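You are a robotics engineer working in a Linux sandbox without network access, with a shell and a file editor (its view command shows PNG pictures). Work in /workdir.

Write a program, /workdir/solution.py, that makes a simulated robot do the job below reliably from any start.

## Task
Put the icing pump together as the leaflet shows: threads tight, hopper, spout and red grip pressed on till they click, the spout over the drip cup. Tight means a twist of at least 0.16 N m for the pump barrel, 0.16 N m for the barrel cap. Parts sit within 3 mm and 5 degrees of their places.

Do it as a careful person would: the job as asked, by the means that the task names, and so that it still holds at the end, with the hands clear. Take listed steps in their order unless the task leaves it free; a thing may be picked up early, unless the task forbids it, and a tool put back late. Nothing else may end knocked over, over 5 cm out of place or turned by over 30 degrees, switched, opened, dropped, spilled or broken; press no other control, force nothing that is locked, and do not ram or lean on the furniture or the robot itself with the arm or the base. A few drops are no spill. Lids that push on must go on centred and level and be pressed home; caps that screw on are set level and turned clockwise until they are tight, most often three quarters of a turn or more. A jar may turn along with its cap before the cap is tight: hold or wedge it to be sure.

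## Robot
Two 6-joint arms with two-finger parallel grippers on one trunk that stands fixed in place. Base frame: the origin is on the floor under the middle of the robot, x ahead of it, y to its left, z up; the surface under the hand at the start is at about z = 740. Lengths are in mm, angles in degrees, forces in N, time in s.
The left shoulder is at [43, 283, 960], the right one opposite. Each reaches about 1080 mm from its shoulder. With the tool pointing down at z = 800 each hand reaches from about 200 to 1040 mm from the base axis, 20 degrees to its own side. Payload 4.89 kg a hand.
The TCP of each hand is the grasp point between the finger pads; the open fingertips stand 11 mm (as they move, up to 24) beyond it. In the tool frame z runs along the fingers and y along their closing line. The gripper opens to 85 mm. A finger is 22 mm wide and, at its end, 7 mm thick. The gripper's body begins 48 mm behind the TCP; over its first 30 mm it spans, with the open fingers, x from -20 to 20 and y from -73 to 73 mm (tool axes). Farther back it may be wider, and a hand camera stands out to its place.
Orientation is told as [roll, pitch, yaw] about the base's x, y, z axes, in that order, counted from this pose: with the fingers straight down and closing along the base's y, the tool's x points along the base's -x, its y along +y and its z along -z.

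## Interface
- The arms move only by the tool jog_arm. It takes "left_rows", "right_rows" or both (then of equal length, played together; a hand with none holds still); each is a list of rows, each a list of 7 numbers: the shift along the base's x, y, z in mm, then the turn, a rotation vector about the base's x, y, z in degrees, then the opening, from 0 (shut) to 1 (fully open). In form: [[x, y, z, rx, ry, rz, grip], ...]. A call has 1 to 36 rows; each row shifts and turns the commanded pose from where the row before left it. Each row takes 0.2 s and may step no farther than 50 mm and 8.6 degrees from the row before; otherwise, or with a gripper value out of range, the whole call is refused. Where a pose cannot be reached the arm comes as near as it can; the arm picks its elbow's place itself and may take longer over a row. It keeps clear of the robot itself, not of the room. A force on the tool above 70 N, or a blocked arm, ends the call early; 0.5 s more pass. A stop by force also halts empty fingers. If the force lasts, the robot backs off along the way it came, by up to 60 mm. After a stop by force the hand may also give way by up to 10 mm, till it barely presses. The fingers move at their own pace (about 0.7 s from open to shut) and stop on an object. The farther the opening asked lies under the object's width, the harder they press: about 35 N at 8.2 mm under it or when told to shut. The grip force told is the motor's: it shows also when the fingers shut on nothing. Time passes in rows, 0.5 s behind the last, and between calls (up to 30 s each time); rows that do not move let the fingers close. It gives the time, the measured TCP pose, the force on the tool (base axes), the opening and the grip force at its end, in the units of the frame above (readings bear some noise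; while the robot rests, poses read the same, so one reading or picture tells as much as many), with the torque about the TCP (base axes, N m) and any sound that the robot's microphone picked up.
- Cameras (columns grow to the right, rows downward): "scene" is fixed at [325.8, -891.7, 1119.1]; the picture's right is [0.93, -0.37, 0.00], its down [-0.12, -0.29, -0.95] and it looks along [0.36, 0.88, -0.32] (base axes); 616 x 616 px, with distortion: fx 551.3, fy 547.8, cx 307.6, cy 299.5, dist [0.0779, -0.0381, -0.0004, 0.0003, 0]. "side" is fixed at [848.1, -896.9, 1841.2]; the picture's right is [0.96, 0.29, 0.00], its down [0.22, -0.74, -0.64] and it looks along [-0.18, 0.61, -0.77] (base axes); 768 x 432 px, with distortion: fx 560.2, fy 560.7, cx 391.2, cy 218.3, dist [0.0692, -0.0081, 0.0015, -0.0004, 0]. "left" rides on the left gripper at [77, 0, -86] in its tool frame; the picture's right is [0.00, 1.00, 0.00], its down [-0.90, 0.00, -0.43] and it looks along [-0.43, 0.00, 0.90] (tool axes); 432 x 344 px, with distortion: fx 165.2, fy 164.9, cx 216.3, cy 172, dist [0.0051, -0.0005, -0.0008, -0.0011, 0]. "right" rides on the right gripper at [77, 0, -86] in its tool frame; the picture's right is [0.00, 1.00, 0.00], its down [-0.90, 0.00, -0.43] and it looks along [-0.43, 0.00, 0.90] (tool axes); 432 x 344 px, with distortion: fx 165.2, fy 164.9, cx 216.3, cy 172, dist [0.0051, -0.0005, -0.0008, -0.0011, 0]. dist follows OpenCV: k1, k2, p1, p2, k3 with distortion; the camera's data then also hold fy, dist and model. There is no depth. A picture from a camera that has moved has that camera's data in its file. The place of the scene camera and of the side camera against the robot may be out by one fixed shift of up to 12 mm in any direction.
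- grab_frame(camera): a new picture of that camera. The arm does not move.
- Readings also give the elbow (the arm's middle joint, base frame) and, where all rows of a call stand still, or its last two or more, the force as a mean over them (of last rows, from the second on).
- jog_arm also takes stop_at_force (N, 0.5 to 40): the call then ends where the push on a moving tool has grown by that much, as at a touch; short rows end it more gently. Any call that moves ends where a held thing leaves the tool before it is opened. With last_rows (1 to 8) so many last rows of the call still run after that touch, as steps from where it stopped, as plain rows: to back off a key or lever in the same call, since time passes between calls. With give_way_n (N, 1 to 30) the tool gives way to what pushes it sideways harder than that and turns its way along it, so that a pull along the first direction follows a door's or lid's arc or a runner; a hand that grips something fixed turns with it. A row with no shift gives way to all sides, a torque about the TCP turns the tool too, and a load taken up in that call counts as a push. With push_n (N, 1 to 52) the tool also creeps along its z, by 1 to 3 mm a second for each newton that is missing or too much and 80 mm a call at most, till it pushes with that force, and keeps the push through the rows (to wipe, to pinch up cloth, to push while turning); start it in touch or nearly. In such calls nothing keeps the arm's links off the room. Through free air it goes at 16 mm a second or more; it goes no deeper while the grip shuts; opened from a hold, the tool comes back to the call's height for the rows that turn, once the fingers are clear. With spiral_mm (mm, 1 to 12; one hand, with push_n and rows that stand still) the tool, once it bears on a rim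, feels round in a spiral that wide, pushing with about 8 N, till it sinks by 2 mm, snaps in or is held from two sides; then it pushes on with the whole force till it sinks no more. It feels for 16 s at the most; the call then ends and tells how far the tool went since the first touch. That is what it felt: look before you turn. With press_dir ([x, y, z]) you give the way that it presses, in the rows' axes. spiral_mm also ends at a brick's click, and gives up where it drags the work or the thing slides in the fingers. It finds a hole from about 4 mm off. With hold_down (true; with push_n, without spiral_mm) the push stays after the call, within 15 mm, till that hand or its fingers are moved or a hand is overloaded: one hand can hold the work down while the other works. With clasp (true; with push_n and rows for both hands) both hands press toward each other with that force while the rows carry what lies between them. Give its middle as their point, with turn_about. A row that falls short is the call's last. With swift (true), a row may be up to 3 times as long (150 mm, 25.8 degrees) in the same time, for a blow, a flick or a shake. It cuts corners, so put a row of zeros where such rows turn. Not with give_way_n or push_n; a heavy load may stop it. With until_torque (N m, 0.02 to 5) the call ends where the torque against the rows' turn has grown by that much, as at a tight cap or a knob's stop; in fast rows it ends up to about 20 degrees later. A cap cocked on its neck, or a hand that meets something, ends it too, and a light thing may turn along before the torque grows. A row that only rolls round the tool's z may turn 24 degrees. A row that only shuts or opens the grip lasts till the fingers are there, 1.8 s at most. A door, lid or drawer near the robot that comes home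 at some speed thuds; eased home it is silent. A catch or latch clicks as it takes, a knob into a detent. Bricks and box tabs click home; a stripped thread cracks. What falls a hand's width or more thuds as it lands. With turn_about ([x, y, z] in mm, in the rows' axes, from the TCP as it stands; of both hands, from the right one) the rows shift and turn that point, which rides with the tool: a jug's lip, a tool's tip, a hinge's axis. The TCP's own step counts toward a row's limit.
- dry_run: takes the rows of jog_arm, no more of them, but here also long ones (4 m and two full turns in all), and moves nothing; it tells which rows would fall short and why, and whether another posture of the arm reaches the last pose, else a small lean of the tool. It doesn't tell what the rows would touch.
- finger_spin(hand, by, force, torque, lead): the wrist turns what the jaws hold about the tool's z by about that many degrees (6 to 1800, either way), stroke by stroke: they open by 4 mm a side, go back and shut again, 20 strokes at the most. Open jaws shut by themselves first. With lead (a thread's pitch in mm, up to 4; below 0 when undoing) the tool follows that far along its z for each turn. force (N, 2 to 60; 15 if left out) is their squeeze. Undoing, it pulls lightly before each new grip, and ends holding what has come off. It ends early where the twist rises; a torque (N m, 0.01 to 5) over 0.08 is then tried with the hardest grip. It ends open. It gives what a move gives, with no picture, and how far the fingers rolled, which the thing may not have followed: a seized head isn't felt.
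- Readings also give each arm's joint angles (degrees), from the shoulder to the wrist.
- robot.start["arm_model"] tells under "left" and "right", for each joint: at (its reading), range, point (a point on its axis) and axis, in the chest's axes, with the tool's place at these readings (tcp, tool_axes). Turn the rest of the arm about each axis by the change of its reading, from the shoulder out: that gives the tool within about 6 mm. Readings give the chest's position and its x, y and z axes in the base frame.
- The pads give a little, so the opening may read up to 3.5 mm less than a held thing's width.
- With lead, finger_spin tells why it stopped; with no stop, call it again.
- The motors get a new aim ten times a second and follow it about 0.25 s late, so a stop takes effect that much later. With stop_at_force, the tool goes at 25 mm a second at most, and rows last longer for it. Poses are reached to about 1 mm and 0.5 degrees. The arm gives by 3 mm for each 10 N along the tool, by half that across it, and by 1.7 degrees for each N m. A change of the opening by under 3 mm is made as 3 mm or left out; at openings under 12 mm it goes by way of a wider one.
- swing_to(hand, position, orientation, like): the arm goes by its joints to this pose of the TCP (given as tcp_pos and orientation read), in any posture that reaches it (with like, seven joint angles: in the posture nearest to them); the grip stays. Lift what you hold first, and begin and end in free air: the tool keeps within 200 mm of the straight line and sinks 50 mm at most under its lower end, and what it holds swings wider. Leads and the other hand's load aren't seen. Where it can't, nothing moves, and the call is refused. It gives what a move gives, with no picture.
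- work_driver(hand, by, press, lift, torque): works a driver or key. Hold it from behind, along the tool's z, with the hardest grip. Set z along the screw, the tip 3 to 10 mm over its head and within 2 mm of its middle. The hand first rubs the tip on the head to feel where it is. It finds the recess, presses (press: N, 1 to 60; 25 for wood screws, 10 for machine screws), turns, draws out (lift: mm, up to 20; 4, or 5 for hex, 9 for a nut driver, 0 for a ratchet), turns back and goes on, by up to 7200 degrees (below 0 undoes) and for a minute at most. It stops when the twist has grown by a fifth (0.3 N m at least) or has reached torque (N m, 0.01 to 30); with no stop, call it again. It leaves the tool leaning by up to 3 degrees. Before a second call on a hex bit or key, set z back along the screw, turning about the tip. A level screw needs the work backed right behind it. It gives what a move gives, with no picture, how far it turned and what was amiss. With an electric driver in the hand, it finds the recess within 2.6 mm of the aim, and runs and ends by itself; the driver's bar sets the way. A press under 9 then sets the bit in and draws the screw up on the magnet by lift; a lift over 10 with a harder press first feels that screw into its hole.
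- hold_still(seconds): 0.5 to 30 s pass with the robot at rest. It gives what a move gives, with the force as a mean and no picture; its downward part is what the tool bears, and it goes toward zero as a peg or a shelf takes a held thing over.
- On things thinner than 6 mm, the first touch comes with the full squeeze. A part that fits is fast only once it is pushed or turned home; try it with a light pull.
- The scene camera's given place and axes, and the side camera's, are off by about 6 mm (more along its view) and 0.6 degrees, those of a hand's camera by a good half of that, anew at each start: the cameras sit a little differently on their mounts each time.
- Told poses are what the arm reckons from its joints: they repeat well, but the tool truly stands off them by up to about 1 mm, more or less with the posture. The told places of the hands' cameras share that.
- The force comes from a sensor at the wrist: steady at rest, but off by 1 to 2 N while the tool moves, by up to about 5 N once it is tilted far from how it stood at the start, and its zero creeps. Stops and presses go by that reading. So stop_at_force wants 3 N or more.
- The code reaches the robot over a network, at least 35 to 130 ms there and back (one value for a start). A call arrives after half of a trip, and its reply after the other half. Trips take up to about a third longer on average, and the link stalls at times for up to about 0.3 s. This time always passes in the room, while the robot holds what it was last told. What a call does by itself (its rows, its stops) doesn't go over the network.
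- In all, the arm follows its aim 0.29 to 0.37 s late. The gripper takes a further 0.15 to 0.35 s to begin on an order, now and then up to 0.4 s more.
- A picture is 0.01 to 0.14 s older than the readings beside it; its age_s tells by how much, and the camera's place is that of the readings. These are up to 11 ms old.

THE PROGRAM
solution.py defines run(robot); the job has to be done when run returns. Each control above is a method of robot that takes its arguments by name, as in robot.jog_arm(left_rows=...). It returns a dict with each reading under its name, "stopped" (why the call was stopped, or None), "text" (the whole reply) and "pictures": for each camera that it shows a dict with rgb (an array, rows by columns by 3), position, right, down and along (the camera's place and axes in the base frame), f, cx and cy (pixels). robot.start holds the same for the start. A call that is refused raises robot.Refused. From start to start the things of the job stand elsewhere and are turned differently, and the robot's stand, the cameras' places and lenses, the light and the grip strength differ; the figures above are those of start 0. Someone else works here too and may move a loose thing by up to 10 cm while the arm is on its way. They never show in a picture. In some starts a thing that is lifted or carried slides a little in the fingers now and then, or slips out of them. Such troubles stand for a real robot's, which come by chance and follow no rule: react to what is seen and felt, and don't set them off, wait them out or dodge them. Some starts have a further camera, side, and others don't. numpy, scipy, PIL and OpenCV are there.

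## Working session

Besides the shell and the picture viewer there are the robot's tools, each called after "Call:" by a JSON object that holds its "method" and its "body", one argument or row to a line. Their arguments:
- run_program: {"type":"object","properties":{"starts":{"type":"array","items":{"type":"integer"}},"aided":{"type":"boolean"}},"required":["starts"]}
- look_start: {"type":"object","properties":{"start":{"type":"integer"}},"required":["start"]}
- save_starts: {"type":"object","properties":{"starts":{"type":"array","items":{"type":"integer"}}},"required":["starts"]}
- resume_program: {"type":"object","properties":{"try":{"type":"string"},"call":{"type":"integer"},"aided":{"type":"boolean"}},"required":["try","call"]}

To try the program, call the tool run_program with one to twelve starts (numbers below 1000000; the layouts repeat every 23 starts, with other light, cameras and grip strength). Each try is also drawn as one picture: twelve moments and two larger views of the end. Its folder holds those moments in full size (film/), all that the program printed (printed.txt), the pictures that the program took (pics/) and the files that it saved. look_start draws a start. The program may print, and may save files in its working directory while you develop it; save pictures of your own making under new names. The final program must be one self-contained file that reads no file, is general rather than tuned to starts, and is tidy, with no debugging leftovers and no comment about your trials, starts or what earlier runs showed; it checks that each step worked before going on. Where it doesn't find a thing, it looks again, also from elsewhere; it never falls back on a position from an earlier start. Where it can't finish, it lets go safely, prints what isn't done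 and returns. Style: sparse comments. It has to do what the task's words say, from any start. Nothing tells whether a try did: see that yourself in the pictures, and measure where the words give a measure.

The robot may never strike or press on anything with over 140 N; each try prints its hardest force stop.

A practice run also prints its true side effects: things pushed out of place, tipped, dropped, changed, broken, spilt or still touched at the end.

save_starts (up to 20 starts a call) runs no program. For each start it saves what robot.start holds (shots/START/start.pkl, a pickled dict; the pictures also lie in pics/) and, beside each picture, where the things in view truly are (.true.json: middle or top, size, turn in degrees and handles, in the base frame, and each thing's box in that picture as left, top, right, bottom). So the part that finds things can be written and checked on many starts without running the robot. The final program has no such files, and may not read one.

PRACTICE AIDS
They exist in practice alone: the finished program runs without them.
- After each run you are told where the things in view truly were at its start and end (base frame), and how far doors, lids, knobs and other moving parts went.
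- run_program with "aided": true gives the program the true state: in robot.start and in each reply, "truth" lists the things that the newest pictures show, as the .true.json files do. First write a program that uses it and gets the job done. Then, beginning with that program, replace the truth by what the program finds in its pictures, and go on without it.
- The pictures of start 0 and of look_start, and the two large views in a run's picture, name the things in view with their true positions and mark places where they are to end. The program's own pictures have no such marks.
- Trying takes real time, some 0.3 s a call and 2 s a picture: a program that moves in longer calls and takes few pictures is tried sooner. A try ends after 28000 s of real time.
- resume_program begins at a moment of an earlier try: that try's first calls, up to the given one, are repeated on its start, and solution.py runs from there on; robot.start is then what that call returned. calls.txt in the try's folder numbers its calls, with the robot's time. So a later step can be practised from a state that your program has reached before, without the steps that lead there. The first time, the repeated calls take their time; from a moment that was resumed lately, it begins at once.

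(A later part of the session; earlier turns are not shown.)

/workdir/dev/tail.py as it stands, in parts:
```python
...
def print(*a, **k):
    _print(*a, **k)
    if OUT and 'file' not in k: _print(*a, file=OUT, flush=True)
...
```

Call:
{"method": "run_program", "body": {
  "starts": [230,231,235,239,240,242,244,245,246,249],
  "aided": true
}}

```text
start 230: the program ran to its end; ended at 1213 s after 411 calls; force stops 0; side effects: none; picture: runs/024_start230/film.png
truly, at the start (base frame, mm): pump base middle [648.0, 61.0, 777.0], turned 172.0 degrees; inlet valve middle [495.0, 190.0, 759.0], turned 120.0 degrees; outlet valve middle [705.0, 233.0, 769.0], turned -131.0 degrees; gasket ring middle [659.0, 299.0, 754.0], turned -21.0 degrees; hopper lid middle [540.0, 406.0, 765.0], turned 24.0 degrees; drip cup middle [739.0, 289.0, 765.0], turned 168.0 degrees; piston middle [665.0, -238.0, 800.0], turned 37.0 degrees; stroke collar middle [519.0, -317.0, 747.0], turned -147.0 degrees; hopper middle [738.0, 432.0, 794.0], turned -167.0 degrees; pump barrel middle [549.0, -217.0, 771.0], turned -31.0 degrees; barrel cap middle [727.0, -416.0, 756.0], turned 110.0 degrees; plunger grip middle [618.0, -473.0, 755.0], turned -81.0 degrees; spout middle [850.0, -316.0, 758.0], turned 11.0 degrees; hopper board middle [678.0, 325.0, 751.0], turned -89.0 degrees; barrel board middle [675.0, -280.0, 756.0], turned -90.0 degrees; pump leaflet middle [942.0, 16.0, 873.0], turned -92.0 degrees
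truly, at the end (base frame, mm): pump base middle [648.0, 61.0, 777.0], turned 172.0 degrees; inlet valve middle [721.0, 21.0, 809.0], turned 106.0 degrees; outlet valve middle [558.0, 43.0, 809.0], turned -142.0 degrees; gasket ring middle [721.0, 21.0, 794.0], turned 144.0 degrees; hopper lid middle [721.0, 20.0, 895.0], turned -156.0 degrees; drip cup middle [570.0, 119.0, 773.0], turned 24.0 degrees; piston middle [633.0, 33.0, 850.0], turned 52.0 degrees; stroke collar middle [634.0, 33.0, 878.0], turned 100.0 degrees; hopper middle [721.0, 21.0, 843.0], turned 50.0 degrees; pump barrel middle [634.0, 33.0, 828.0], turned -157.0 degrees; barrel cap middle [634.0, 33.0, 863.0], turned -65.0 degrees; plunger grip middle [633.0, 33.0, 903.0], turned 72.0 degrees; spout middle [565.0, 75.0, 830.0], turned 170.0 degrees; hopper board middle [678.0, 325.0, 751.0], turned -89.0 degrees
The pump is assembled. cpu 159

start 231: the program ran to its end; ended at 1384 s after 482 calls; force stops 0; side effects: none; picture: runs/024_start231/film.png
truly, at the start (base frame, mm): pump base middle [694.0, -16.0, 777.0], turned -92.0 degrees; inlet valve middle [638.0, 172.0, 769.0], turned 166.0 degrees; outlet valve middle [807.0, 274.0, 769.0], turned 98.0 degrees; gasket ring middle [676.0, 263.0, 754.0], turned 26.0 degrees; hopper lid middle [569.0, 311.0, 761.0], turned 8.0 degrees; drip cup middle [762.0, 166.0, 765.0], turned -13.0 degrees; piston middle [802.0, -268.0, 800.0], turned 35.0 degrees; stroke collar middle [565.0, -407.0, 751.0], turned 98.0 degrees; hopper middle [757.0, 416.0, 794.0], turned -47.0 degrees; pump barrel middle [723.0, -493.0, 762.0], turned -114.0 degrees; barrel cap middle [646.0, -193.0, 756.0], turned 81.0 degrees;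 plunger grip middle [936.0, -281.0, 755.0], turned 75.0 degrees; spout middle [889.0, -426.0, 757.0], turned 147.0 degrees; barrel board middle [725.0, -330.0, 756.0], turned -90.0 degrees; hopper board middle [730.0, 294.0, 751.0], turned -89.0 degrees
truly, at the end (base frame, mm): pump base middle [694.0, -16.0, 777.0], turned -92.0 degrees; inlet valve middle [726.0, 62.0, 809.0], turned 67.0 degrees; outlet valve middle [721.0, -101.0, 809.0], turned 175.0 degrees; gasket ring middle [726.0, 62.0, 794.0], turned 119.0 degrees; hopper lid middle [727.0, 61.0, 895.0], turned -98.0 degrees; drip cup middle [644.0, -98.0, 773.0], turned -175.0 degrees; piston middle [724.0, -26.0, 850.0], turned 68.0 degrees; stroke collar middle [723.0, -27.0, 878.0], turned 108.0 degrees; hopper middle [726.0, 61.0, 843.0], turned -141.0 degrees; pump barrel middle [723.0, -27.0, 828.0], turned 102.0 degrees; barrel cap middle [723.0, -27.0, 863.0], turned -11.0 degrees; plunger grip middle [724.0, -26.0, 903.0], turned -47.0 degrees; spout middle [689.0, -100.0, 830.0], turned -92.0 degrees
cup: the cup slipped out
The pump is assembled. cpu 174

start 235: the program ran to its end; ended at 1681 s after 588 calls; force stops 0; side effects: none; picture: runs/024_start235/film.png
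truly, at the start (base frame, mm): pump base middle [582.0, 46.0, 777.0], turned 29.0 degrees; inlet valve middle [584.0, 223.0, 769.0], turned 21.0 degrees; outlet valve middle [681.0, 215.0, 769.0], turned 29.0 degrees; gasket ring middle [665.0, 325.0, 754.0], turned -90.0 degrees; hopper lid middle [555.0, 383.0, 765.0], turned 163.0 degrees; drip cup middle [742.0, 246.0, 765.0], turned -4.0 degrees; piston middle [713.0, -174.0, 800.0], turned -170.0 degrees; stroke collar middle [537.0, -335.0, 757.0], turned 2.0 degrees; hopper middle [750.0, 400.0, 794.0], turned -90.0 degrees; pump barrel middle [656.0, -426.0, 767.0], turned -61.0 degrees; barrel cap middle [817.0, -395.0, 755.0], turned -80.0 degrees; plunger grip middle [552.0, -452.0, 755.0], turned 67.0 degrees; spout middle [823.0, -301.0, 758.0], turned 58.0 degrees; barrel board middle [675.0, -280.0, 756.0], turned -90.0 degrees; hopper board middle [675.0, 340.0, 751.0], turned -90.0 degrees
truly, at the end (base frame, mm): pump base middle [582.0, 46.0, 777.0], turned 29.0 degrees; inlet valve middle [499.0, 34.0, 809.0], turned -18.0 degrees; outlet valve middle [641.0, 113.0, 809.0], turned 149.0 degrees; gasket ring middle [498.0, 34.0, 794.0], turned 88.0 degrees; hopper lid middle [499.0, 35.0, 895.0], turned -166.0 degrees; drip cup middle [678.0, 46.0, 773.0], turned 82.0 degrees; piston middle [576.0, 77.0, 850.0], turned -143.0 degrees; stroke collar middle [576.0, 77.0, 878.0], turned 110.0 degrees; hopper middle [499.0, 35.0, 843.0], turned -14.0 degrees; pump barrel middle [576.0, 77.0, 828.0], turned 69.0 degrees; barrel cap middle [576.0, 77.0, 863.0], turned 140.0 degrees; plunger grip middle [576.0, 77.0, 903.0], turned 48.0 degrees; spout middle [657.0, 85.0, 830.0], turned 29.0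 degrees; hopper board middle [675.0, 340.0, 751.0], turned -90.0 degrees
barrel: the thread did not take
ring: the ring slipped out
spout: it does not go on
lid: the lid slipped out
The pump is assembled. cpu 206

start 239: the program ran to its end; ended at 1278 s after 439 calls; force stops 0; side effects: none; picture: runs/024_start239/film.png
truly, at the start (base frame, mm): pump base middle [540.0, 179.0, 777.0], turned -1.0 degrees; inlet valve middle [477.0, 375.0, 750.0], turned -95.0 degrees; outlet valve middle [742.0, 457.0, 769.0], turned -12.0 degrees; gasket ring middle [628.0, 330.0, 754.0], turned -50.0 degrees; hopper lid middle [502.0, 463.0, 761.0], turned 8.0 degrees; drip cup middle [754.0, 369.0, 765.0], turned -92.0 degrees; piston middle [604.0, -137.0, 800.0], turned -121.0 degrees; stroke collar middle [511.0, -142.0, 747.0], turned 69.0 degrees; hopper middle [670.0, 560.0, 794.0], turned 19.0 degrees; pump barrel middle [605.0, -322.0, 762.0], turned -68.0 degrees; barrel cap middle [529.0, 47.0, 748.0], turned 79.0 degrees; plunger grip middle [740.0, -323.0, 755.0], turned 173.0 degrees; spout middle [862.0, -245.0, 752.0], turned -85.0 degrees; hopper board middle [671.0, 446.0, 751.0], turned -92.0 degrees; barrel board middle [678.0, -142.0, 756.0], turned -89.0 degrees; pump leaflet middle [935.0, 130.0, 873.0], turned -90.0 degrees
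truly, at the end (base frame, mm): pump base middle [540.0, 179.0, 777.0], turned -1.0 degrees; inlet valve middle [462.0, 209.0, 809.0], turned -125.0 degrees; outlet valve middle [626.0, 208.0, 809.0], turned -36.0 degrees; gasket ring middle [463.0, 209.0, 794.0], turned -65.0 degrees; hopper lid middle [462.0, 209.0, 895.0], turned 6.0 degrees; drip cup middle [625.0, 131.0, 773.0], turned -59.0 degrees; piston middle [551.0, 209.0, 850.0], turned -102.0 degrees; stroke collar middle [551.0, 209.0, 878.0], turned 42.0 degrees; hopper middle [462.0, 210.0, 843.0], turned 27.0 degrees; pump barrel middle [550.0, 209.0, 828.0], turned -25.0 degrees; barrel cap middle [550.0, 209.0, 863.0], turned -166.0 degrees; plunger grip middle [551.0, 209.0, 903.0], turned 169.0 degrees; spout middle [625.0, 176.0, 830.0], turned -1.0 degrees; hopper board middle [671.0, 446.0, 751.0], turned -92.0 degrees
The pump is assembled. cpu 161

start 240: the program ran to its end; ended at 1355 s after 470 calls; force stops 0; side effects: none; picture: runs/024_start240/film.png
truly, at the start (base frame, mm): pump base middle [590.0, 80.0, 777.0], turned 167.0 degrees; inlet valve middle [533.0, 228.0, 759.0], turned 66.0 degrees; outlet valve middle [713.0, 457.0, 769.0], turned 14.0 degrees; gasket ring middle [683.0, 371.0, 754.0], turned -175.0 degrees; hopper lid middle [559.0, 405.0, 761.0], turned -43.0 degrees; drip cup middle [803.0, 353.0, 765.0], turned 168.0 degrees; piston middle [685.0, -309.0, 800.0], turned -98.0 degrees; stroke collar middle [633.0, -230.0, 757.0], turned -90.0 degrees; hopper middle [807.0, 519.0, 794.0], turned 41.0 degrees; pump barrel middle [756.0, -390.0, 762.0], turned 18.0 degrees; barrel cap middle [563.0, -331.0, 753.0], turned 108.0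 degrees; plunger grip middle [657.0, -434.0, 755.0], turned 121.0 degrees; spout middle [924.0, -312.0, 752.0], turned 16.0 degrees; barrel board middle [725.0, -230.0, 756.0], turned -90.0 degrees
truly, at the end (base frame, mm): pump base middle [590.0, 80.0, 777.0], turned 167.0 degrees; inlet valve middle [659.0, 34.0, 809.0], turned -88.0 degrees; outlet valve middle [499.0, 69.0, 809.0], turned -167.0 degrees; gasket ring middle [659.0, 33.0, 794.0], turned 64.0 degrees; hopper lid middle [658.0, 34.0, 895.0], turned -151.0 degrees; drip cup middle [516.0, 143.0, 773.0], turned 15.0 degrees; piston middle [574.0, 53.0, 850.0], turned 66.0 degrees; stroke collar middle [573.0, 53.0, 878.0], turned -41.0 degrees; hopper middle [659.0, 34.0, 843.0], turned 126.0 degrees; pump barrel middle [573.0, 53.0, 828.0], turned -136.0 degrees; barrel cap middle [573.0, 53.0, 863.0], turned 111.0 degrees; plunger grip middle [574.0, 53.0, 903.0], turned 151.0 degrees; spout middle [507.0, 101.0, 830.0], turned 168.0 degrees; hopper board middle [722.0, 396.0, 751.0], turned -92.0 degrees
hopper: the hopper slipped out
The pump is assembled. cpu 153

start 242: the program ran to its end; ended at 1266 s after 429 calls; force stops 0; side effects: none; picture: runs/024_start242/film.png
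truly, at the start (base frame, mm): pump base middle [704.0, -13.0, 777.0], turned 69.0 degrees; inlet valve middle [545.0, 164.0, 769.0], turned -68.0 degrees; outlet valve middle [616.0, 196.0, 769.0], turned 93.0 degrees; gasket ring middle [624.0, 266.0, 754.0], turned -156.0 degrees; hopper lid middle [569.0, 379.0, 765.0], turned 74.0 degrees; drip cup middle [727.0, 229.0, 765.0], turned -75.0 degrees; piston middle [674.0, -354.0, 800.0], turned 87.0 degrees; stroke collar middle [519.0, -302.0, 751.0], turned -95.0 degrees; hopper middle [724.0, 398.0, 794.0], turned 52.0 degrees; pump barrel middle [848.0, -435.0, 762.0], turned -100.0 degrees; barrel cap middle [573.0, -212.0, 758.0], turned 83.0 degrees; plunger grip middle [781.0, -358.0, 765.0], turned 159.0 degrees; spout middle [734.0, -471.0, 760.0], turned -119.0 degrees; barrel board middle [675.0, -330.0, 756.0], turned -90.0 degrees; hopper board middle [675.0, 290.0, 751.0], turned -90.0 degrees
truly, at the end (base frame, mm): pump base middle [704.0, -13.0, 777.0], turned 69.0 degrees; inlet valve middle [648.0, -75.0, 809.0], turned 9.0 degrees; outlet valve middle [707.0, 77.0, 809.0], turned 42.0 degrees; gasket ring middle [648.0, -74.0, 794.0], turned -23.0 degrees; hopper lid middle [648.0, -74.0, 895.0], turned 164.0 degrees; drip cup middle [777.0, 50.0, 773.0], turned -150.0 degrees; piston middle [680.0, 7.0, 850.0], turned 4.0 degrees; stroke collar middle [680.0, 8.0, 878.0], turned -30.0 degrees; hopper middle [648.0, -75.0, 843.0], turned 114.0 degrees; pump barrel middle [679.0, 7.0, 828.0], turned 78.0 degrees; barrel cap middle [679.0, 7.0, 863.0], turned 97.0 degrees; plunger grip middle [680.0, 7.0, 903.0], turned -19.0 degrees; spout middle [737.0, 65.0, 830.0], turned 68.0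 degrees; barrel board middle [675.0, -330.0, 756.0], turned -90.0 degrees
The pump is assembled. cpu 166

start 244: the program ran to its end; ended at 1453 s after 491 calls; force stops 0; side effects: none; picture: runs/024_start244/film.png
truly, at the start (base frame, mm): pump base middle [626.0, 54.0, 777.0], turned -176.0 degrees; inlet valve middle [575.0, 483.0, 769.0], turned 86.0 degrees; outlet valve middle [717.0, 267.0, 769.0], turned -73.0 degrees; gasket ring middle [697.0, 358.0, 754.0], turned -160.0 degrees; hopper lid middle [562.0, 380.0, 762.0], turned -122.0 degrees; drip cup middle [787.0, 275.0, 765.0], turned 101.0 degrees; piston middle [791.0, -232.0, 800.0], turned -26.0 degrees; stroke collar middle [633.0, -230.0, 757.0], turned -90.0 degrees; hopper middle [725.0, 512.0, 794.0], turned 3.0 degrees; pump barrel middle [683.0, -385.0, 761.0], turned -72.0 degrees; barrel cap middle [600.0, -97.0, 755.0], turned -146.0 degrees; plunger grip middle [548.0, -369.0, 755.0], turned 104.0 degrees; spout middle [882.0, -300.0, 757.0], turned 163.0 degrees; barrel board middle [725.0, -230.0, 756.0], turned -90.0 degrees; hopper board middle [715.0, 385.0, 751.0], turned -87.0 degrees; pump leaflet middle [989.0, 91.0, 873.0], turned -91.0 degrees
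truly, at the end (base frame, mm): pump base middle [625.0, 53.0, 777.0], turned -176.0 degrees; inlet valve middle [706.0, 28.0, 809.0], turned 28.0 degrees; outlet valve middle [543.0, 17.0, 809.0], turned -75.0 degrees; gasket ring middle [706.0, 30.0, 794.0], turned -119.0 degrees; hopper lid middle [706.0, 29.0, 895.0], turned 77.0 degrees; drip cup middle [537.0, 94.0, 773.0], turned 172.0 degrees; piston middle [618.0, 23.0, 850.0], turned 136.0 degrees; stroke collar middle [618.0, 23.0, 878.0], turned 66.0 degrees; hopper middle [705.0, 29.0, 843.0], turned -157.0 degrees; pump barrel middle [618.0, 23.0, 828.0], turned -165.0 degrees; barrel cap middle [618.0, 23.0, 863.0], turned -160.0 degrees; plunger grip middle [618.0, 23.0, 903.0], turned -83.0 degrees; spout middle [540.0, 50.0, 830.0], turned -175.0 degrees; hopper board middle [715.0, 385.0, 751.0], turned -87.0 degrees
cap: it has moved
spout: the spout slipped out
The pump is assembled. cpu 182

start 245: the program ran to its end; ended at 1396 s after 494 calls; force stops 0; side effects: none; picture: runs/024_start245/film.png
truly, at the start (base frame, mm): pump base middle [612.0, 26.0, 777.0], turned -103.0 degrees; inlet valve middle [503.0, 203.0, 759.0], turned 65.0 degrees; outlet valve middle [738.0, 323.0, 769.0], turned 147.0 degrees; gasket ring middle [650.0, 235.0, 754.0], turned 52.0 degrees; hopper lid middle [495.0, 337.0, 756.0], turned -12.0 degrees; drip cup middle [747.0, 236.0, 765.0], turned 31.0 degrees; piston middle [745.0, -347.0, 800.0], turned -107.0 degrees; stroke collar middle [510.0, -343.0, 751.0], turned -83.0 degrees; hopper middle [622.0, 378.0, 794.0], turned 80.0 degrees; pump barrel middle [846.0, -257.0, 761.0], turned 30.0 degrees; barrel cap middle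 [750.0, -462.0, 748.0], turned -103.0 degrees; plunger grip middle [921.0, -260.0, 755.0], turned 47.0 degrees; spout middle [825.0, -413.0, 758.0], turned -51.0 degrees; barrel board middle [666.0, -301.0, 756.0], turned -84.0 degrees; hopper board middle [675.0, 340.0, 751.0], turned -90.0 degrees; pump leaflet middle [942.0, 44.0, 873.0], turned -90.0 degrees
truly, at the end (base frame, mm): pump base middle [613.0, 26.0, 777.0], turned -103.0 degrees; inlet valve middle [660.0, 96.0, 809.0], turned -35.0 degrees; outlet valve middle [623.0, -63.0, 809.0], turned 41.0 degrees; gasket ring middle [660.0, 96.0, 794.0], turned -109.0 degrees; hopper lid middle [659.0, 94.0, 895.0], turned -121.0 degrees; drip cup middle [549.0, -47.0, 773.0], turned 134.0 degrees; piston middle [640.0, 10.0, 850.0], turned 147.0 degrees; stroke collar middle [639.0, 10.0, 878.0], turned -131.0 degrees; hopper middle [660.0, 95.0, 843.0], turned -34.0 degrees; pump barrel middle [639.0, 10.0, 828.0], turned -51.0 degrees; barrel cap middle [639.0, 10.0, 863.0], turned -18.0 degrees; plunger grip middle [640.0, 10.0, 903.0], turned -52.0 degrees; spout middle [591.0, -56.0, 830.0], turned -103.0 degrees; hopper board middle [675.0, 340.0, 751.0], turned -90.0 degrees; barrel board middle [666.0, -301.0, 756.0], turned -84.0 degrees
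cap: the cap slipped out
hopper: it does not go on
The pump is assembled. cpu 165

start 246: the program ran to its end; ended at 1279 s after 442 calls; force stops 0; side effects: none; picture: runs/024_start246/film.png
truly, at the start (base frame, mm): pump base middle [613.0, 11.0, 777.0], turned 29.0 degrees; inlet valve middle [520.0, 287.0, 759.0], turned -67.0 degrees; outlet valve middle [706.0, 240.0, 769.0], turned -153.0 degrees; gasket ring middle [624.0, 309.0, 754.0], turned 85.0 degrees; hopper lid middle [525.0, 416.0, 763.0], turned 90.0 degrees; drip cup middle [760.0, 265.0, 765.0], turned -90.0 degrees; piston middle [703.0, -218.0, 800.0], turned -45.0 degrees; stroke collar middle [512.0, -263.0, 751.0], turned 86.0 degrees; hopper middle [710.0, 439.0, 794.0], turned 83.0 degrees; pump barrel middle [805.0, -379.0, 770.0], turned 87.0 degrees; barrel cap middle [519.0, -381.0, 753.0], turned -7.0 degrees; plunger grip middle [791.0, -279.0, 765.0], turned 63.0 degrees; spout middle [625.0, -462.0, 752.0], turned -143.0 degrees; barrel board middle [675.0, -280.0, 756.0], turned -86.0 degrees; hopper board middle [675.0, 340.0, 751.0], turned -90.0 degrees; pump leaflet middle [941.0, 36.0, 873.0], turned -91.0 degrees
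truly, at the end (base frame, mm): pump base middle [613.0, 12.0, 777.0], turned 29.0 degrees; inlet valve middle [530.0, 0.0, 809.0], turned -125.0 degrees; outlet valve middle [672.0, 79.0, 809.0], turned 113.0 degrees; gasket ring middle [529.0, 0.0, 794.0], turned 0.0 degrees; hopper lid middle [529.0, 0.0, 895.0], turned 121.0 degrees; drip cup middle [709.0, 13.0, 773.0], turned -21.0 degrees; piston middle [607.0, 43.0, 850.0], turned 85.0 degrees; stroke collar middle [607.0, 43.0, 878.0], turned -174.0 degrees; hopper middle [530.0, 0.0, 843.0], turned 112.0 degrees; pump barrel middle [607.0, 43.0, 828.0], turned -43.0 degrees; barrel cap middle [607.0, 43.0, 863.0], turned -24.0 degrees; plunger grip middle [607.0, 43.0, 903.0], turned 74.0 degrees; spout middle [688.0, 50.0, 830.0], turned 29.0 degrees; hopper board middle [675.0, 340.0, 751.0], turned -90.0 degrees
The pump is assembled. cpu 162

start 249: the program ran to its end; ended at 1253 s after 451 calls; force stops 0; side effects: none; picture: runs/024_start249/film.png
truly, at the start (base frame, mm): pump base middle [692.0, 44.0, 777.0], turned -110.0 degrees; inlet valve middle [840.0, 522.0, 759.0], turned 36.0 degrees; outlet valve middle [837.0, 350.0, 769.0], turned 24.0 degrees; gasket ring middle [748.0, 292.0, 754.0], turned -50.0 degrees; hopper lid middle [587.0, 388.0, 760.0], turned 82.0 degrees; drip cup middle [851.0, 300.0, 765.0], turned -88.0 degrees; piston middle [770.0, -189.0, 800.0], turned -84.0 degrees; stroke collar middle [633.0, -338.0, 757.0], turned -32.0 degrees; hopper middle [836.0, 434.0, 794.0], turned -88.0 degrees; pump barrel middle [894.0, -281.0, 762.0], turned 89.0 degrees; barrel cap middle [628.0, -166.0, 758.0], turned -26.0 degrees; plunger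 grip middle [888.0, -392.0, 755.0], turned -100.0 degrees; spout middle [825.0, -424.0, 757.0], turned 86.0 degrees; barrel board middle [726.0, -294.0, 756.0], turned -98.0 degrees; hopper board middle [763.0, 372.0, 751.0], turned -88.0 degrees
truly, at the end (base frame, mm): pump base middle [692.0, 44.0, 777.0], turned -110.0 degrees; inlet valve middle [747.0, 107.0, 809.0], turned 107.0 degrees; outlet valve middle [690.0, -47.0, 809.0], turned 41.0 degrees; gasket ring middle [747.0, 106.0, 794.0], turned 87.0 degrees; hopper lid middle [748.0, 107.0, 895.0], turned -31.0 degrees; drip cup middle [619.0, -19.0, 773.0], turned -125.0 degrees; piston middle [717.0, 24.0, 850.0], turned -31.0 degrees; stroke collar middle [717.0, 24.0, 878.0], turned 161.0 degrees; hopper middle [747.0, 107.0, 843.0], turned 169.0 degrees; pump barrel middle [717.0, 24.0, 828.0], turned -13.0 degrees; barrel cap middle [717.0, 24.0, 863.0], turned 8.0 degrees; plunger grip middle [717.0, 24.0, 903.0], turned 167.0 degrees; spout middle [661.0, -35.0, 830.0], turned -110.0 degrees
spout: it has moved
The pump is assembled. cpu 169
```

```bash
cd /workdir; awk '/===== barrel/,/===== piston/' runs/024_start235/dbg.txt | cut -c1-230; awk '/===== spout/,/===== hopper/' runs/024_start235/dbg.txt | cut -c1-230 | grep -v neighbour
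```

```text
  [67 p32 148s] ===== barrel
  [73 p35 194s] track barrel [ 655.3 -426.1  767. ] t101 {err [-0.7 -0.1 -0. ] -1} [0.48 0.48 0.21 0.20 0.09 0.23] False
  [73 p35 194s] neighbour cap [ 816.3 -395.1  754.5] t18 {err [-0.7 -0.1 -0.5] 1} [0.70] False
  [73 p35 194s] neighbour collar [ 537.2 -335.   756.9] t0 {err [ 0.2 -0.  -0.1] 0} [0.69] True
  [73 p35 194s] neighbour grip [ 551.9 -451.6  755. ] t0 {err [-0.1  0.4 -0. ] 0} [0.80] True
  [73 p35 194s] plan right [1.00 [40 17 75 0 None 0] 56 False 50.00 128.88 [ 440.   -210.14  740.  ] 0.00]
  [76 p36 205s] pre-grasp barrel [ 655.3 -426.4  766.9] t102 {err [-0.7 -0.4 -0.1] -0} 0.46 [-0.23 -0.38  0.26]
  [79 p36 212s] gripped 40.00 41.70
  [83 p37 224s] in hand barrel [ 438.9 -209.6  789.4] t1 {err [-0.1 -0.6  0.4] -0} 0.36 0.40 [-0.65  0.02  0.43] [-0.01 -0.73  0.01] 0.90
  [84 p37 227s] set down barrel [ 439.  -209.5  778.2] t0 {err [0.  0.5 0.2] -1} [-0.86  0.67  0.72]
  [93 p40 246s] track barrel [ 439.2 -210.2  777.5] t0 {err [ 0.2 -0.2  0.5] 0} [0.65 0.65 0.36 0.28 0.21 0.37] True
  [93 p40 246s] neighbour collar [ 536.6 -335.1  756.9] t0 {err [-0.4 -0.1 -0.1] 0} [0.71] True
  [93 p40 246s] plan right [-12.00 [40 17 75 0 None 0] 56 True 0.00 180.00 [575.7   77.05 796.  ] 0.01]
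  [96 p41 257s] pre-grasp barrel [ 439.2 -210.5  777.5] t0 {err [ 0.2 -0.5  0.5] 0} 0.48 [-0.05 -0.28  0.  ]
  [99 p41 264s] gripped 38.90 41.30
  [102 p42 274s] hover base base [581.2  46.  780.4] t0 {err [-0.8 -0.   3.4] 0} 0.60 [-0.08  0.03] 0.21
  [102 p42 274s] in hand barrel [577.   76.  857.6] t0 {err [-14.    7.    1.6] -42} 0.08 0.14 [ 3.09 -0.01  1.95] [-0.    0.47 -0.  ] 3.76
  [104 p42 278s] down 1.79 [-0.25  0.37]
  [110 p42 291s] spun the jaws are shut, and hold nothing 0.00 0.42 0.00
  [111 p42 293s] spun the jaws are shut, and hold nothing 0.00 0.32 0.00
  [112 p42 296s] spun the jaws are shut, and hold nothing 0.00 0.32 0.00
barrel: the thread did not take
  [122 p45 315s] sits barrel [572.1  77.6 828.5] t2 {err [ 2.1 -2.4  9.5] -88} True 0.09 [-1.56  2.5  -2.01] 3.66 2.13
  [128 p48 326s] track barrel [569.8  80.1 819.4] t90 {err [-0.2  0.1  0.4] 0} [0.10 0.40 0.20 0.12 0.39 0.28 0.24 0.21 0.23] False
  [128 p48 326s] neighbour inlet valve [583.8 222.1 768.8] t0 {err [-0.2 -0.9 -0.2] 0} [0.65] True
  [128 p48 326s] plan right [-0.40 [40 17 75 0 None 0] 56 False 45.00 134.71 [ 440.   -210.14  740.  ] 0.00]
  [131 p49 339s] pre-grasp barrel [570.6  80.3 818.8] t91 {err [ 0.6  0.3 -0.2] 1} 0.49 [ 0.7   0.05 -0.39]
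  [134 p49 347s] gripped 38.90 41.50
  [138 p50 359s] in hand barrel [ 441.  -211.   788.8] t1 {err [-0.   0.  -0.2] 1} 0.37 0.47 [ 0.07 -0.01  0.74] [0.01 1.14 0.01] 1.28
  [139 p50 362s] set down barrel [ 440.6 -210.6  778.3] t0 {err [-0.4  0.4  0.3] 0} [ 0.7  -0.46  0.81]
  [148 p53 382s] track barrel [ 440.4 -210.5  777.5] t0 {err [-0.6 -0.5  0.5] 0} [0.64 0.64 0.35 0.29 0.27 0.35] True
  [148 p53 382s] neighbour collar [ 536.4 -335.3  757. ] t0 {err [-0.6 -0.3 -0. ] 0} [0.73] True
  [148 p53 382s] plan right [-12.00 [40 17 75 0 None 0] 56 True 0.00 180.00 [575.7   77.05 796.  ] 0.01]
  [151 p54 391s] pre-grasp barrel [ 440.5 -210.7  777.5] t0 {err [-0.5 -0.7  0.5] 0} 0.51 [ 0.04 -0.22  0.  ]
  [154 p54 399s] gripped 38.40 41.30
  [157 p55 407s] hover base base [581.   46.4 780.4] t0 {err [-1.   0.4  3.4] 0} 0.57 [-0.31  0.5 ] 0.73
  [157 p55 407s] in hand barrel [574.6  77.9 859.8] t1 {err [-0.4 -0.1  0.8] 1} 0.44 0.46 [ 0.5  -0.02 -0.05] [-0.    0.26  0.  ] 0.53
  [159 p55 411s] down 0.42 [0.28 0.12]
  [165 p55 486s] spun None 960.00 -5.18 59.60
  [166 p55 513s] spun the twist at the wrist rose to the torque asked for 1070.00 -5.78 59.10
  [168 p55 516s] ===== piston
  [378 p108 1131s] ===== spout
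  [386 p111 1154s] base base [581.2  45.9 780.4] t0 {err [-0.8 -0.1  3.4] 0} 0.66 [ 0.23 -0.01]
  [392 p114 1169s] track spout [ 823.5 -300.9  758.1] t89 {err [0.5 0.1 0.1] -1} [0.53 0.54 0.33 0.26 0.15 0.05] False
  [392 p114 1169s] plan right [15.60 [35.80 0 44 0 None 0] 44.80 False 90.00 179.13 [ 672.6  -193.21  767.84] 90.00]
  [395 p115 1183s] pre-grasp spout [ 823.2 -301.1  758. ] t90 {err [ 0.2 -0.1 -0. ] -0} 0.47 [-0.31  0.02  0.07]
  [398 p115 1190s] gripped 35.30 41.30
  [401 p116 1199s] in hand spout [ 639.2 -232.1  775.8] t94 {err [-0.8  0.9  1.8] 2} 0.20 0.35 [ 0.22 -0.01 -3.4 ] [ 0.01 -4.13 -0.02] 3.68
  [401 p116 1199s] SLID
  [402 p116 1202s] set down spout [ 639.  -231.7  765. ] t91 {err [0.  1.3 2. ] 1} [-0.49 -0.17  3.37]
  [411 p119 1222s] track spout [ 639.  -233.   762.6] t89 {err [-1.  -0.   0.6] -1} [0.56 0.50 0.33 0.32 0.29 0.08] False
  [411 p119 1222s] plan right [-4.30 [35.80 0 44 0 None 0] 51.80 False 50.00 140.90 [ 612.8  -214.48  750.  ] 0.00]
  [414 p120 1233s] pre-grasp spout [ 639.  -232.5  762.6] t90 {err [-1.   0.5  0.6] -0} 0.47 [-0.03  0.44  0.69]
  [417 p120 1240s] gripped 35.30 41.40
  [420 p121 1250s] in hand spout [ 641.2 -229.9  800.9] t1 {err [0.2 0.1 0.9] 1} 0.36 0.39 [-0.33  0.03  0.07] [-0.   -0.52  0.  ] 0.68
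  [421 p121 1254s] set down spout [ 641.2 -230.4  789.8] t0 {err [0.2 0.6 0.8] 0} [0.3  0.35 0.37]
  [430 p124 1272s] track spout [ 640.6 -230.6  789.5] t0 {err [-0.4 -0.6  0.5] 0} [0.58 0.58 0.36 0.36 0.32 0.09] True
  [430 p124 1272s] plan right [-4.90 [10 55 75 0 [90 -90] 0] 26 True 0.00 180.00 [641.44 112.89 791.29] 0.01]
  [433 p125 1283s] pre-grasp spout [ 640.4 -230.2  789.5] t0 {err [-0.6 -0.2  0.5] 0} 0.45 [-0.25  0.31 -0.  ]
  [436 p125 1290s] gripped 10.10 41.30
  [439 p126 1299s] hover base base [580.5  46.6 780.4] t0 {err [-1.5  0.6  3.4] 0} 0.56 [-0.64  0.71] 1.39
  [439 p126 1299s] in hand spout [657.6  84.9 889.2] t1 {err [14.6 15.9 -1.8] -27} 0.08 0.10 [ 0.95  0.   -0.53] [-0.    1.17  0.  ] 1.30
  [441 p126 1304s] down 17.51 [-0.45 -0.23]
  [442 p126 1308s] stopped stopped in row 3 (right hand): it sank and bears again, or is held from two sides; the commanded pose is now the measured one
  [444 p126 1310s] SPIRAL 8.25 [-5.13 -2.14]
  [447 p127 1315s] hover base base [580.9  46.3 780.4] t0 {err [-1.1  0.3  3.4] 0} 0.56 [-0.3   0.44] 0.94
  [447 p127 1315s] in hand spout [657.2  85.4 889.5] t3 {err [19.2 17.4 -5.5] -30} 0.06 0.07 [ 2.57  0.01 -0.79] [-0.    2.57  0.  ] 3.01
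  [449 p127 1321s] down 16.61 [-0.03 -0.01]
  [450 p127 1324s] stopped stopped in row 3 (right hand): it sank and bears again, or is held from two sides; the commanded pose is now the measured one
  [452 p127 1326s] SPIRAL 8.32 [-3.47 -1.18]
  [455 p128 1331s] hover base base [580.7  46.2 780.4] t0 {err [-1.3  0.2  3.4] 0} 0.55 [-0.46  0.34] 0.93
  [455 p128 1331s] in hand spout [657.2  84.7 889.7] t1 {err [21.2 16.7 -5.3] -33} 0.06 0.07 [ 0.97  0.   -0.56] [-0.   1.2 -0. ] 1.35
  [457 p128 1337s] down 13.60 [-0.04 -0.75]
  [460 p128 1357s] SPIRAL 6.92 [-1.64  3.83]
spout: it does not go on
  [464 p129 1370s] in hand spout [ 640.1 -231.1  801.1] t0 {err [28.1  1.9 -0.9] -33} 0.02 0.02 [ 0.3  -0.    0.47] [ 0.   -0.21 -0.  ] 0.73
  [465 p129 1372s] set down spout [ 640.3 -231.9  800.4] t0 {err [28.3  1.1 -0.6] -34} [ 0.13 -0.8  11.01]
  [475 p132 1391s] track spout [ 617.4 -270.6  768.1] t90 {err [ 0.4 -0.6  6.1] -0} [0.00 0.47 0.30 0.28 0.27 0.08] False
  [481 p135 1406s] track spout [ 617.  -270.3  768.7] t89 {err [-0.  -0.3  6.7] -1} [0.47 0.42 0.38 0.31 0.27 0.10] False
  [481 p135 1406s] plan right [-3.90 [35.80 0 44 0 None 0] 51.80 False 45.00 135.68 [ 619.97 -218.75  750.  ] 0.00]
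  [484 p136 1417s] pre-grasp spout [ 616.9 -270.3  769. ] t90 {err [-0.1 -0.3  7. ] -0} 0.44 [0.11 0.16 0.25]
  [487 p136 1424s] gripped 35.30 41.90
  [490 p137 1432s] in hand spout [ 619.9 -250.9  801.1] t0 {err [-7.1 -0.9  0.1] 0} 0.21 0.29 [0.48 0.02 0.23] [-0.   0.2  0. ] 0.59
  [491 p137 1435s] set down spout [ 620.4 -250.7  789.7] t0 {err [-6.6 -0.7  0.7] 0} [0.26 0.56 0.13]
  [500 p140 1455s] track spout [ 626.6 -249.9  789.5] t0 {err [-0.4  0.1  0.5] 0} [0.42 0.62 0.36 0.33 0.33 0.11] True
  [500 p140 1455s] plan right [-4.90 [10 55 75 0 [90 -90] 0] 26 True 0.00 180.00 [641.44 112.89 791.29] 0.01]
  [503 p141 1467s] pre-grasp spout [ 626.1 -249.7  789.5] t0 {err [-0.9  0.3  0.5] 0} 0.48 [-0.25  0.25 -0.  ]
  [506 p141 1473s] gripped 10.10 41.60
  [509 p142 1483s] hover base base [580.8  46.3 780.4] t0 {err [-1.2  0.3  3.4] 0} 0.55 [-0.37  0.43] 0.89
  [509 p142 1483s] in hand spout [655.7  85.  889. ] t0 {err [-0.3  0.   0. ] 0} 0.31 0.41 [ 0.67 -0.02  0.68] [ 0.01 -0.23 -0.01] 1.19
  [511 p142 1490s] down 0.19 [0.14 0.05]
  [512 p142 1492s] heard snap
  [512 p142 1492s] pushed 24 2 869.20 10.10
  [515 p142 1497s] ===== hopper
```

```bash
cd /workdir && awk '/===== hopper/,/===== lid/' runs/024_start245/dbg.txt | cut -c1-230 | grep -v neighbour; grep -h "SPIRAL\|SLID\|REACH\|stopped\|pushed 3\|pushed 4" runs/024_*/dbg.txt | cut -c1-200
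```

```text
  [389 p116 1139s] ===== hopper
  [397 p119 1160s] base base [612.3  26.  780.4] t0 {err [0.3 0.  3.4] 0} 0.56 [-0.77 -0.27]
  [403 p122 1176s] track hopper [622.2 377.9 794.2] t0 {err [ 0.2 -0.1  0.2] 0} [0.60 0.60 0.29 0.25 0.13 0.08] True
  [403 p122 1176s] plan left [-11.80 [4.80 60 88 -42 None 0] 20.80 True 0.00 180.00 [659.39  95.07 800.29] 0.02]
  [406 p123 1182s] pre-grasp hopper [622.5 377.8 794.2] t0 {err [ 0.5 -0.2  0.2] 0} 0.48 [ 0.31 -0.09  0.  ]
  [409 p123 1189s] gripped 4.40 30.50
  [412 p124 1197s] hover base base [613.7  26.8 780.4] t0 {err [1.7 0.8 3.4] 0} 0.48 [1.43 0.77] 2.45
  [412 p124 1197s] in hand hopper [660.7  97.8 888.4] t3 {err [2.7 2.8 5.4] 2} 0.09 0.15 [ 6.59 -0.02  5.3 ] [-0.01  3.02  0.  ] 9.30
  [414 p124 1202s] down 10.68 [ 0.67 -0.51]
  [417 p124 1222s] SPIRAL 9.98 [1.42 6.14]
  [421 p125 1228s] hover base base [613.7  27.  780.4] t0 {err [1.7 1.  3.4] 0} 0.49 [1.35 0.93] 2.36
  [421 p125 1228s] in hand hopper [659.4  94.  892.2] t3 {err [1.4 2.  6.2] -2} 0.11 0.21 [-2.75 -0.06  2.44] [ 0.01 -2.73  0.  ] 4.87
  [421 p125 1228s] SLID
  [423 p125 1232s] down 20.64 [-0.36  0.24]
  [424 p125 1238s] stopped stopped in row 3 (left hand): it sank and bears again, or is held from two sides; the commanded pose is now the measured one
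  [426 p125 1240s] SPIRAL 6.98 [0.85 3.36]
  [429 p126 1245s] hover base base [613.8  26.7 780.4] t0 {err [0.8 0.7 3.4] 0} 0.49 [1.44 0.67] 2.38
  [429 p126 1245s] in hand hopper [659.2  94.6 889.5] t1 {err [0.2 0.6 2.5] -1} 0.24 0.31 [-2.4  -0.03  3.63] [-0.03 -1.23 -0.  ] 4.83
  [431 p126 1249s] down 20.71 [-0.14 -1.12]
  [432 p126 1260s] stopped stopped in row 3 (left hand): it sank and bears again, or is held from two sides; the commanded pose is now the measured one
  [434 p126 1263s] SPIRAL 7.84 [-0.06  1.95]
hopper: it does not go on
  [438 p127 1273s] in hand hopper [659.6 288.3 801.9] t0 {err [0.6 0.3 2.9] -1} 0.22 0.35 [-1.13 -0.09  3.43] [ 0.   -0.22 -0.  ] 3.73
  [438 p127 1273s] SLID
  [439 p127 1275s] set down hopper [660.1 288.5 797.4] t0 {err [1.1 0.5 3.4] -1} [ 0.12 -0.78  3.32]
  [449 p130 1294s] track hopper [659.6 287.6 794.2] t0 {err [0.6 0.6 0.2] 0} [0.60 0.60 0.60 0.25 0.11 0.08] True
  [449 p130 1294s] plan left [-11.80 [4.80 60 88 -42 None 0] 20.80 True 0.00 180.00 [659.39  95.07 800.29] 0.02]
  [452 p131 1302s] pre-grasp hopper [659.3 287.6 794.2] t0 {err [0.3 0.6 0.2] 0} 0.53 [-0.22  0.07  0.  ]
  [455 p131 1308s] gripped 4.80 31.50
  [458 p132 1314s] hover base base [613.2  26.5 780.4] t0 {err [0.2 0.5 3.4] 0} 0.52 [0.84 0.47] 1.16
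  [458 p132 1314s] in hand hopper [659.5  94.8 893.8] t0 {err [ 0.5 -0.2 -0.2] 0} 0.28 0.31 [ 0.16 -0.03  0.14] [ 0.   -0.38  0.  ] 0.86
  [460 p132 1321s] down 0.66 [0.25 0.84]
  [466 p132 1332s] touch [-0.06  0.31 -0.01]
  [467 p132 1334s] heard snap
  [467 p132 1334s] pushed 24 3 900.70 78.50
  [468 p132 1335s] stopped stopped in row 3 (left hand): the held thing left the tool; the commanded pose is now the measured one
  [469 p132 1337s] ===== lid
  [205 p64 698s] SPIRAL 0.10 [-1.05  0.08]
  [350 p104 1068s] stopped stopped in row 3 (right hand): it sank and bears again, or is held from two sides; the commanded pose is now the measured one
  [352 p104 1070s] SPIRAL -1.32 [0.5  1.16]
  [388 p112 1155s] stopped stopped in row 4 (left hand): the held thing left the tool; the commanded pose is now the measured one
  [222 p69 732s] stopped stopped in row 3 (right hand): it sank and bears again, or is held from two sides; the commanded pose is now the measured one
  [224 p69 735s] SPIRAL -0.29 [-0.22  0.28]
  [319 p95 964s] stopped stopped in row 9 (left hand): the held thing left the tool; the commanded pose is now the measured one
  [418 p123 1237s] SPIRAL -0.22 [-1.23 -0.06]
  [446 p131 1304s] SLID
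  [449 p131 1314s] stopped stopped in row 3 (left hand): it sank and bears again, or is held from two sides; the commanded pose is now the measured one
  [451 p131 1317s] SPIRAL -0.32 [0.83 0.16]
  [459 p131 1332s] stopped stopped in row 4 (left hand): the held thing left the tool; the commanded pose is now the measured one
  [261 p77 840s] SPIRAL 0.11 [-0.8   0.27]
  [401 p116 1199s] SLID
  [442 p126 1308s] stopped stopped in row 3 (right hand): it sank and bears again, or is held from two sides; the commanded pose is now the measured one
  [444 p126 1310s] SPIRAL 8.25 [-5.13 -2.14]
  [450 p127 1324s] stopped stopped in row 3 (right hand): it sank and bears again, or is held from two sides; the commanded pose is now the measured one
  [452 p127 1326s] SPIRAL 8.32 [-3.47 -1.18]
  [460 p128 1357s] SPIRAL 6.92 [-1.64  3.83]
  [549 p150 1590s] stopped stopped in row 4 (left hand): the held thing left the tool; the commanded pose is now the measured one
  [565 p154 1627s] stopped stopped in row 14 (left hand): the held thing left the tool; the commanded pose is now the measured one
  [233 p72 763s] SLID
  [367 p109 1104s] SLID
  [415 p121 1224s] stopped stopped in row 4 (left hand): the held thing left the tool; the commanded pose is now the measured one
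  [104 p42 270s] SLID
  [203 p64 698s] SLID
  [206 p64 705s] stopped stopped in row 3 (right hand): it sank and bears again, or is held from two sides; the commanded pose is now the measured one
  [208 p64 708s] SPIRAL 2.21 [-1.53  0.49]
  [214 p65 718s] stopped stopped in row 3 (right hand): it sank and bears again, or is held from two sides; the commanded pose is now the measured one
  [216 p65 720s] SPIRAL 2.51 [-2.12 -0.02]
  [247 p73 793s] SLID
  [252 p73 818s] SPIRAL 2.40 [1.53 6.73]
  [255 p74 822s] SLID
  [260 p74 846s] SPIRAL 18.67 [ 2.42 -2.21]
  [263 p75 849s] SLID
  [266 p75 858s] stopped stopped in row 3 (left hand): it sank and bears again, or is held from two sides; the commanded pose is now the measured one
  [268 p75 860s] SPIRAL -1.51 [-0.41  1.88]
  [414 p117 1226s] stopped stopped in row 19 (left hand): the held thing left the tool; the commanded pose is now the measured one
  [437 p125 1278s] SLID
  [447 p125 1298s] stopped stopped in row 4 (left hand): the held thing left the tool; the commanded pose is now the measured one
  [221 p69 733s] stopped stopped in row 3 (right hand): it sank and bears again, or is held from two sides; the commanded pose is now the measured one
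  [223 p69 736s] SPIRAL 0.30 [1.44 1.64]
  [405 p117 1202s] stopped stopped in row 4 (left hand): the held thing left the tool; the commanded pose is now the measured one
  [423 p122 1250s] SLID
  [135 p47 449s] SPIRAL 3.89 [-0.24 -1.14]
  [138 p48 454s] SLID
  [143 p48 484s] SPIRAL 1.53 [ 0.75 -0.3 ]
  [377 p114 1158s] stopped stopped in row 36 (right hand): the held thing left the tool; the commanded pose is now the measured one
  [425 p130 1287s] SLID
  [429 p130 1298s] pushed 32 1 870.10 10.10
  [430 p130 1300s] pushed 40 2 864.10 10.10
  [468 p138 1397s] stopped stopped in row 4 (left hand): the held thing left the tool; the commanded pose is now the measured one
  [83 p37 225s] SLID
  [150 p52 474s] stopped stopped in row 22 (right hand): the held thing left the tool; the commanded pose is now the measured one
  [239 p76 755s] SLID
  [417 p124 1222s] SPIRAL 9.98 [1.42 6.14]
  [421 p125 1228s] SLID
  [424 p125 1238s] stopped stopped in row 3 (left hand): it sank and bears again, or is held from two sides; the commanded pose is now the measured one
  [426 p125 1240s] SPIRAL 6.98 [0.85 3.36]
  [432 p126 1260s] stopped stopped in row 3 (left hand): it sank and bears again, or is held from two sides; the commanded pose is now the measured one
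  [434 p126 1263s] SPIRAL 7.84 [-0.06  1.95]
  [438 p127 1273s] SLID
  [468 p132 1335s] stopped stopped in row 3 (left hand): the held thing left the tool; the commanded pose is now the measured one
  [488 p137 1385s] stopped stopped in row 3 (left hand): it sank and bears again, or is held from two sides; the commanded pose is now the measured one
  [490 p137 1387s] SPIRAL -0.01 [1.06 0.31]
  [221 p69 716s] stopped stopped in row 3 (right hand): it sank and bears again, or is held from two sides; the commanded pose is now the measured one
  [223 p69 719s] SPIRAL 0.12 [-1.41 -0.5 ]
  [412 p120 1204s] stopped stopped in row 4 (left hand): the held thing left the tool; the commanded pose is now the measured one
  [282 p87 840s] stopped stopped in row 3 (left hand): it sank and bears again, or is held from two sides; the commanded pose is now the measured one
  [284 p87 843s] SPIRAL 9.11 [-1.   -2.55]
  [287 p88 847s] SLID
  [290 p88 861s] stopped stopped in row 3 (left hand): it sank and bears again, or is held from two sides; the commanded pose is now the measured one
  [292 p88 863s] SPIRAL -3.23 [-0.37  0.52]
  [428 p125 1201s] stopped stopped in row 3 (left hand): the held thing left the tool; the commanded pose is now the measured one
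```

```bash
cd /workdir && cp solution.py tmp/sol_024.py && sed -n 97,104p runs/024_start235/calls.txt && cat > solution.py <<'E'
def run(robot):
    r = robot.grab_frame(camera="right")
    for t in r["truth"]:
        if "barrel" in t["name"] and "pump" in t["name"]:
            print(t["name"], t["centre"], t["tilt"])
    print(r.get("right_width"))
E
python - <<'E'
from PIL import Image
import glob
fs=sorted(glob.glob('/workdir/runs/024_start235/pics/*_right.png'))
print([f[-13:] for f in fs])
E
```

```text
97 259.5 s jog_arm
98 261.7 s jog_arm
99 263.7 s jog_arm
100 265.3 s jog_arm
101 274.2 s jog_arm
102 274.4 s grab_frame
103 276.1 s jog_arm
104 278.3 s jog_arm
['000_right.png', '004_right.png', '006_right.png', '009_right.png', '011_right.png', '014_right.png', '016_right.png', '019_right.png', '021_right.png', '069_right.png', '071_right.png', '074_right.png', '076_right.png', '079_right.png', '081_right.png', '083_right.png', '086_right.png', '089_right.png', '091_right.png', '094_right.png', '098_right.png', '106_right.png', '113_right.png', '115_right.png', '117_right.png', '121_right.png', '128_right.png', '146_right.png', '149_right.png', '151_right.png', '153_right.png', '155_right.png', '158_right.png', '161_right.png', '169_right.png', '176_right.png', '178_right.png', '180_right.png', '184_right.png', '191_right.png', '207_right.png', '209_right.png', '211_right.png', '215_right.png', '221_right.png', '228_right.png', '231_right.png', '233_right.png', '235_right.png', '238_right.png', '246_right.png', '261_right.png', '263_right.png', '265_right.png', '269_right.png', '276_right.png', '281_right.png', '284_right.png', '286_right.png', '288_right.png', '292_right.png', '299_right.png', '431_right.png', '433_right.png', '436_right.png', '438_right.png',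 '440_right.png', '442_right.png', '445_right.png', '451_right.png', '457_right.png', '460_right.png', '462_right.png', '465_right.png', '471_right.png', '477_right.png', '479_right.png', '481_right.png', '485_right.png', '491_right.png', '499_right.png', '507_right.png', '517_right.png', '524_right.png', '526_right.png', '528_right.png', '530_right.png', '532_right.png', '534_right.png', '537_right.png', '544_right.png', '550_right.png', '552_right.png', '554_right.png', '557_right.png', '563_right.png']
```

Call:
{"method": "resume_program", "body": {
  "try": "024_start235",
  "call": 101,
  "aided": true
}}

```text
start 235: the program ran to its end; ended at 274 s after 1 calls; force stops 0; side effects: pump barrel is still touched; picture: runs/025_start235/film.png
truly, at the start (base frame, mm): pump base middle [582.0, 46.0, 777.0], turned 29.0 degrees; inlet valve middle [584.0, 223.0, 769.0], turned 21.0 degrees; outlet valve middle [681.0, 215.0, 769.0], turned 29.0 degrees; gasket ring middle [665.0, 325.0, 754.0], turned -90.0 degrees; hopper lid middle [555.0, 383.0, 765.0], turned 163.0 degrees; drip cup middle [742.0, 246.0, 765.0], turned -4.0 degrees; piston middle [713.0, -174.0, 800.0], turned -170.0 degrees; stroke collar middle [537.0, -335.0, 757.0], turned 2.0 degrees; hopper middle [750.0, 400.0, 794.0], turned -90.0 degrees; pump barrel middle [656.0, -426.0, 767.0], turned -61.0 degrees; barrel cap middle [817.0, -395.0, 755.0], turned -80.0 degrees; plunger grip middle [552.0, -452.0, 755.0], turned 67.0 degrees; spout middle [823.0, -301.0, 758.0], turned 58.0 degrees; barrel board middle [675.0, -280.0, 756.0], turned -90.0 degrees; hopper board middle [675.0, 340.0, 751.0], turned -90.0 degrees
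truly, at the end (base frame, mm): pump base middle [582.0, 46.0, 777.0], turned 29.0 degrees; inlet valve middle [584.0, 223.0, 769.0], turned 21.0 degrees; outlet valve middle [681.0, 215.0, 769.0], turned 29.0 degrees; gasket ring middle [665.0, 325.0, 754.0], turned -90.0 degrees; hopper lid middle [555.0, 383.0, 765.0], turned 163.0 degrees; drip cup middle [742.0, 246.0, 765.0], turned -4.0 degrees; piston middle [713.0, -174.0, 800.0], turned -170.0 degrees; stroke collar middle [537.0, -335.0, 757.0], turned 2.0 degrees; hopper middle [750.0, 400.0, 794.0], turned -90.0 degrees; pump barrel middle [591.0, 69.0, 857.0], turned 25.0 degrees; barrel cap middle [817.0, -395.0, 755.0], turned -80.0 degrees; plunger grip middle [552.0, -452.0, 755.0], turned 67.0 degrees; spout middle [823.0, -301.0, 758.0], turned 58.0 degrees; hopper board middle [675.0, 340.0, 751.0], turned -90.0 degrees; pump leaflet middle [942.0, 61.0, 873.0], turned -89.0 degrees; barrel board middle [675.0, -280.0, 756.0], turned -90.0 degrees
pump barrel [591.0, 69.0, 856.0] 42
None
```

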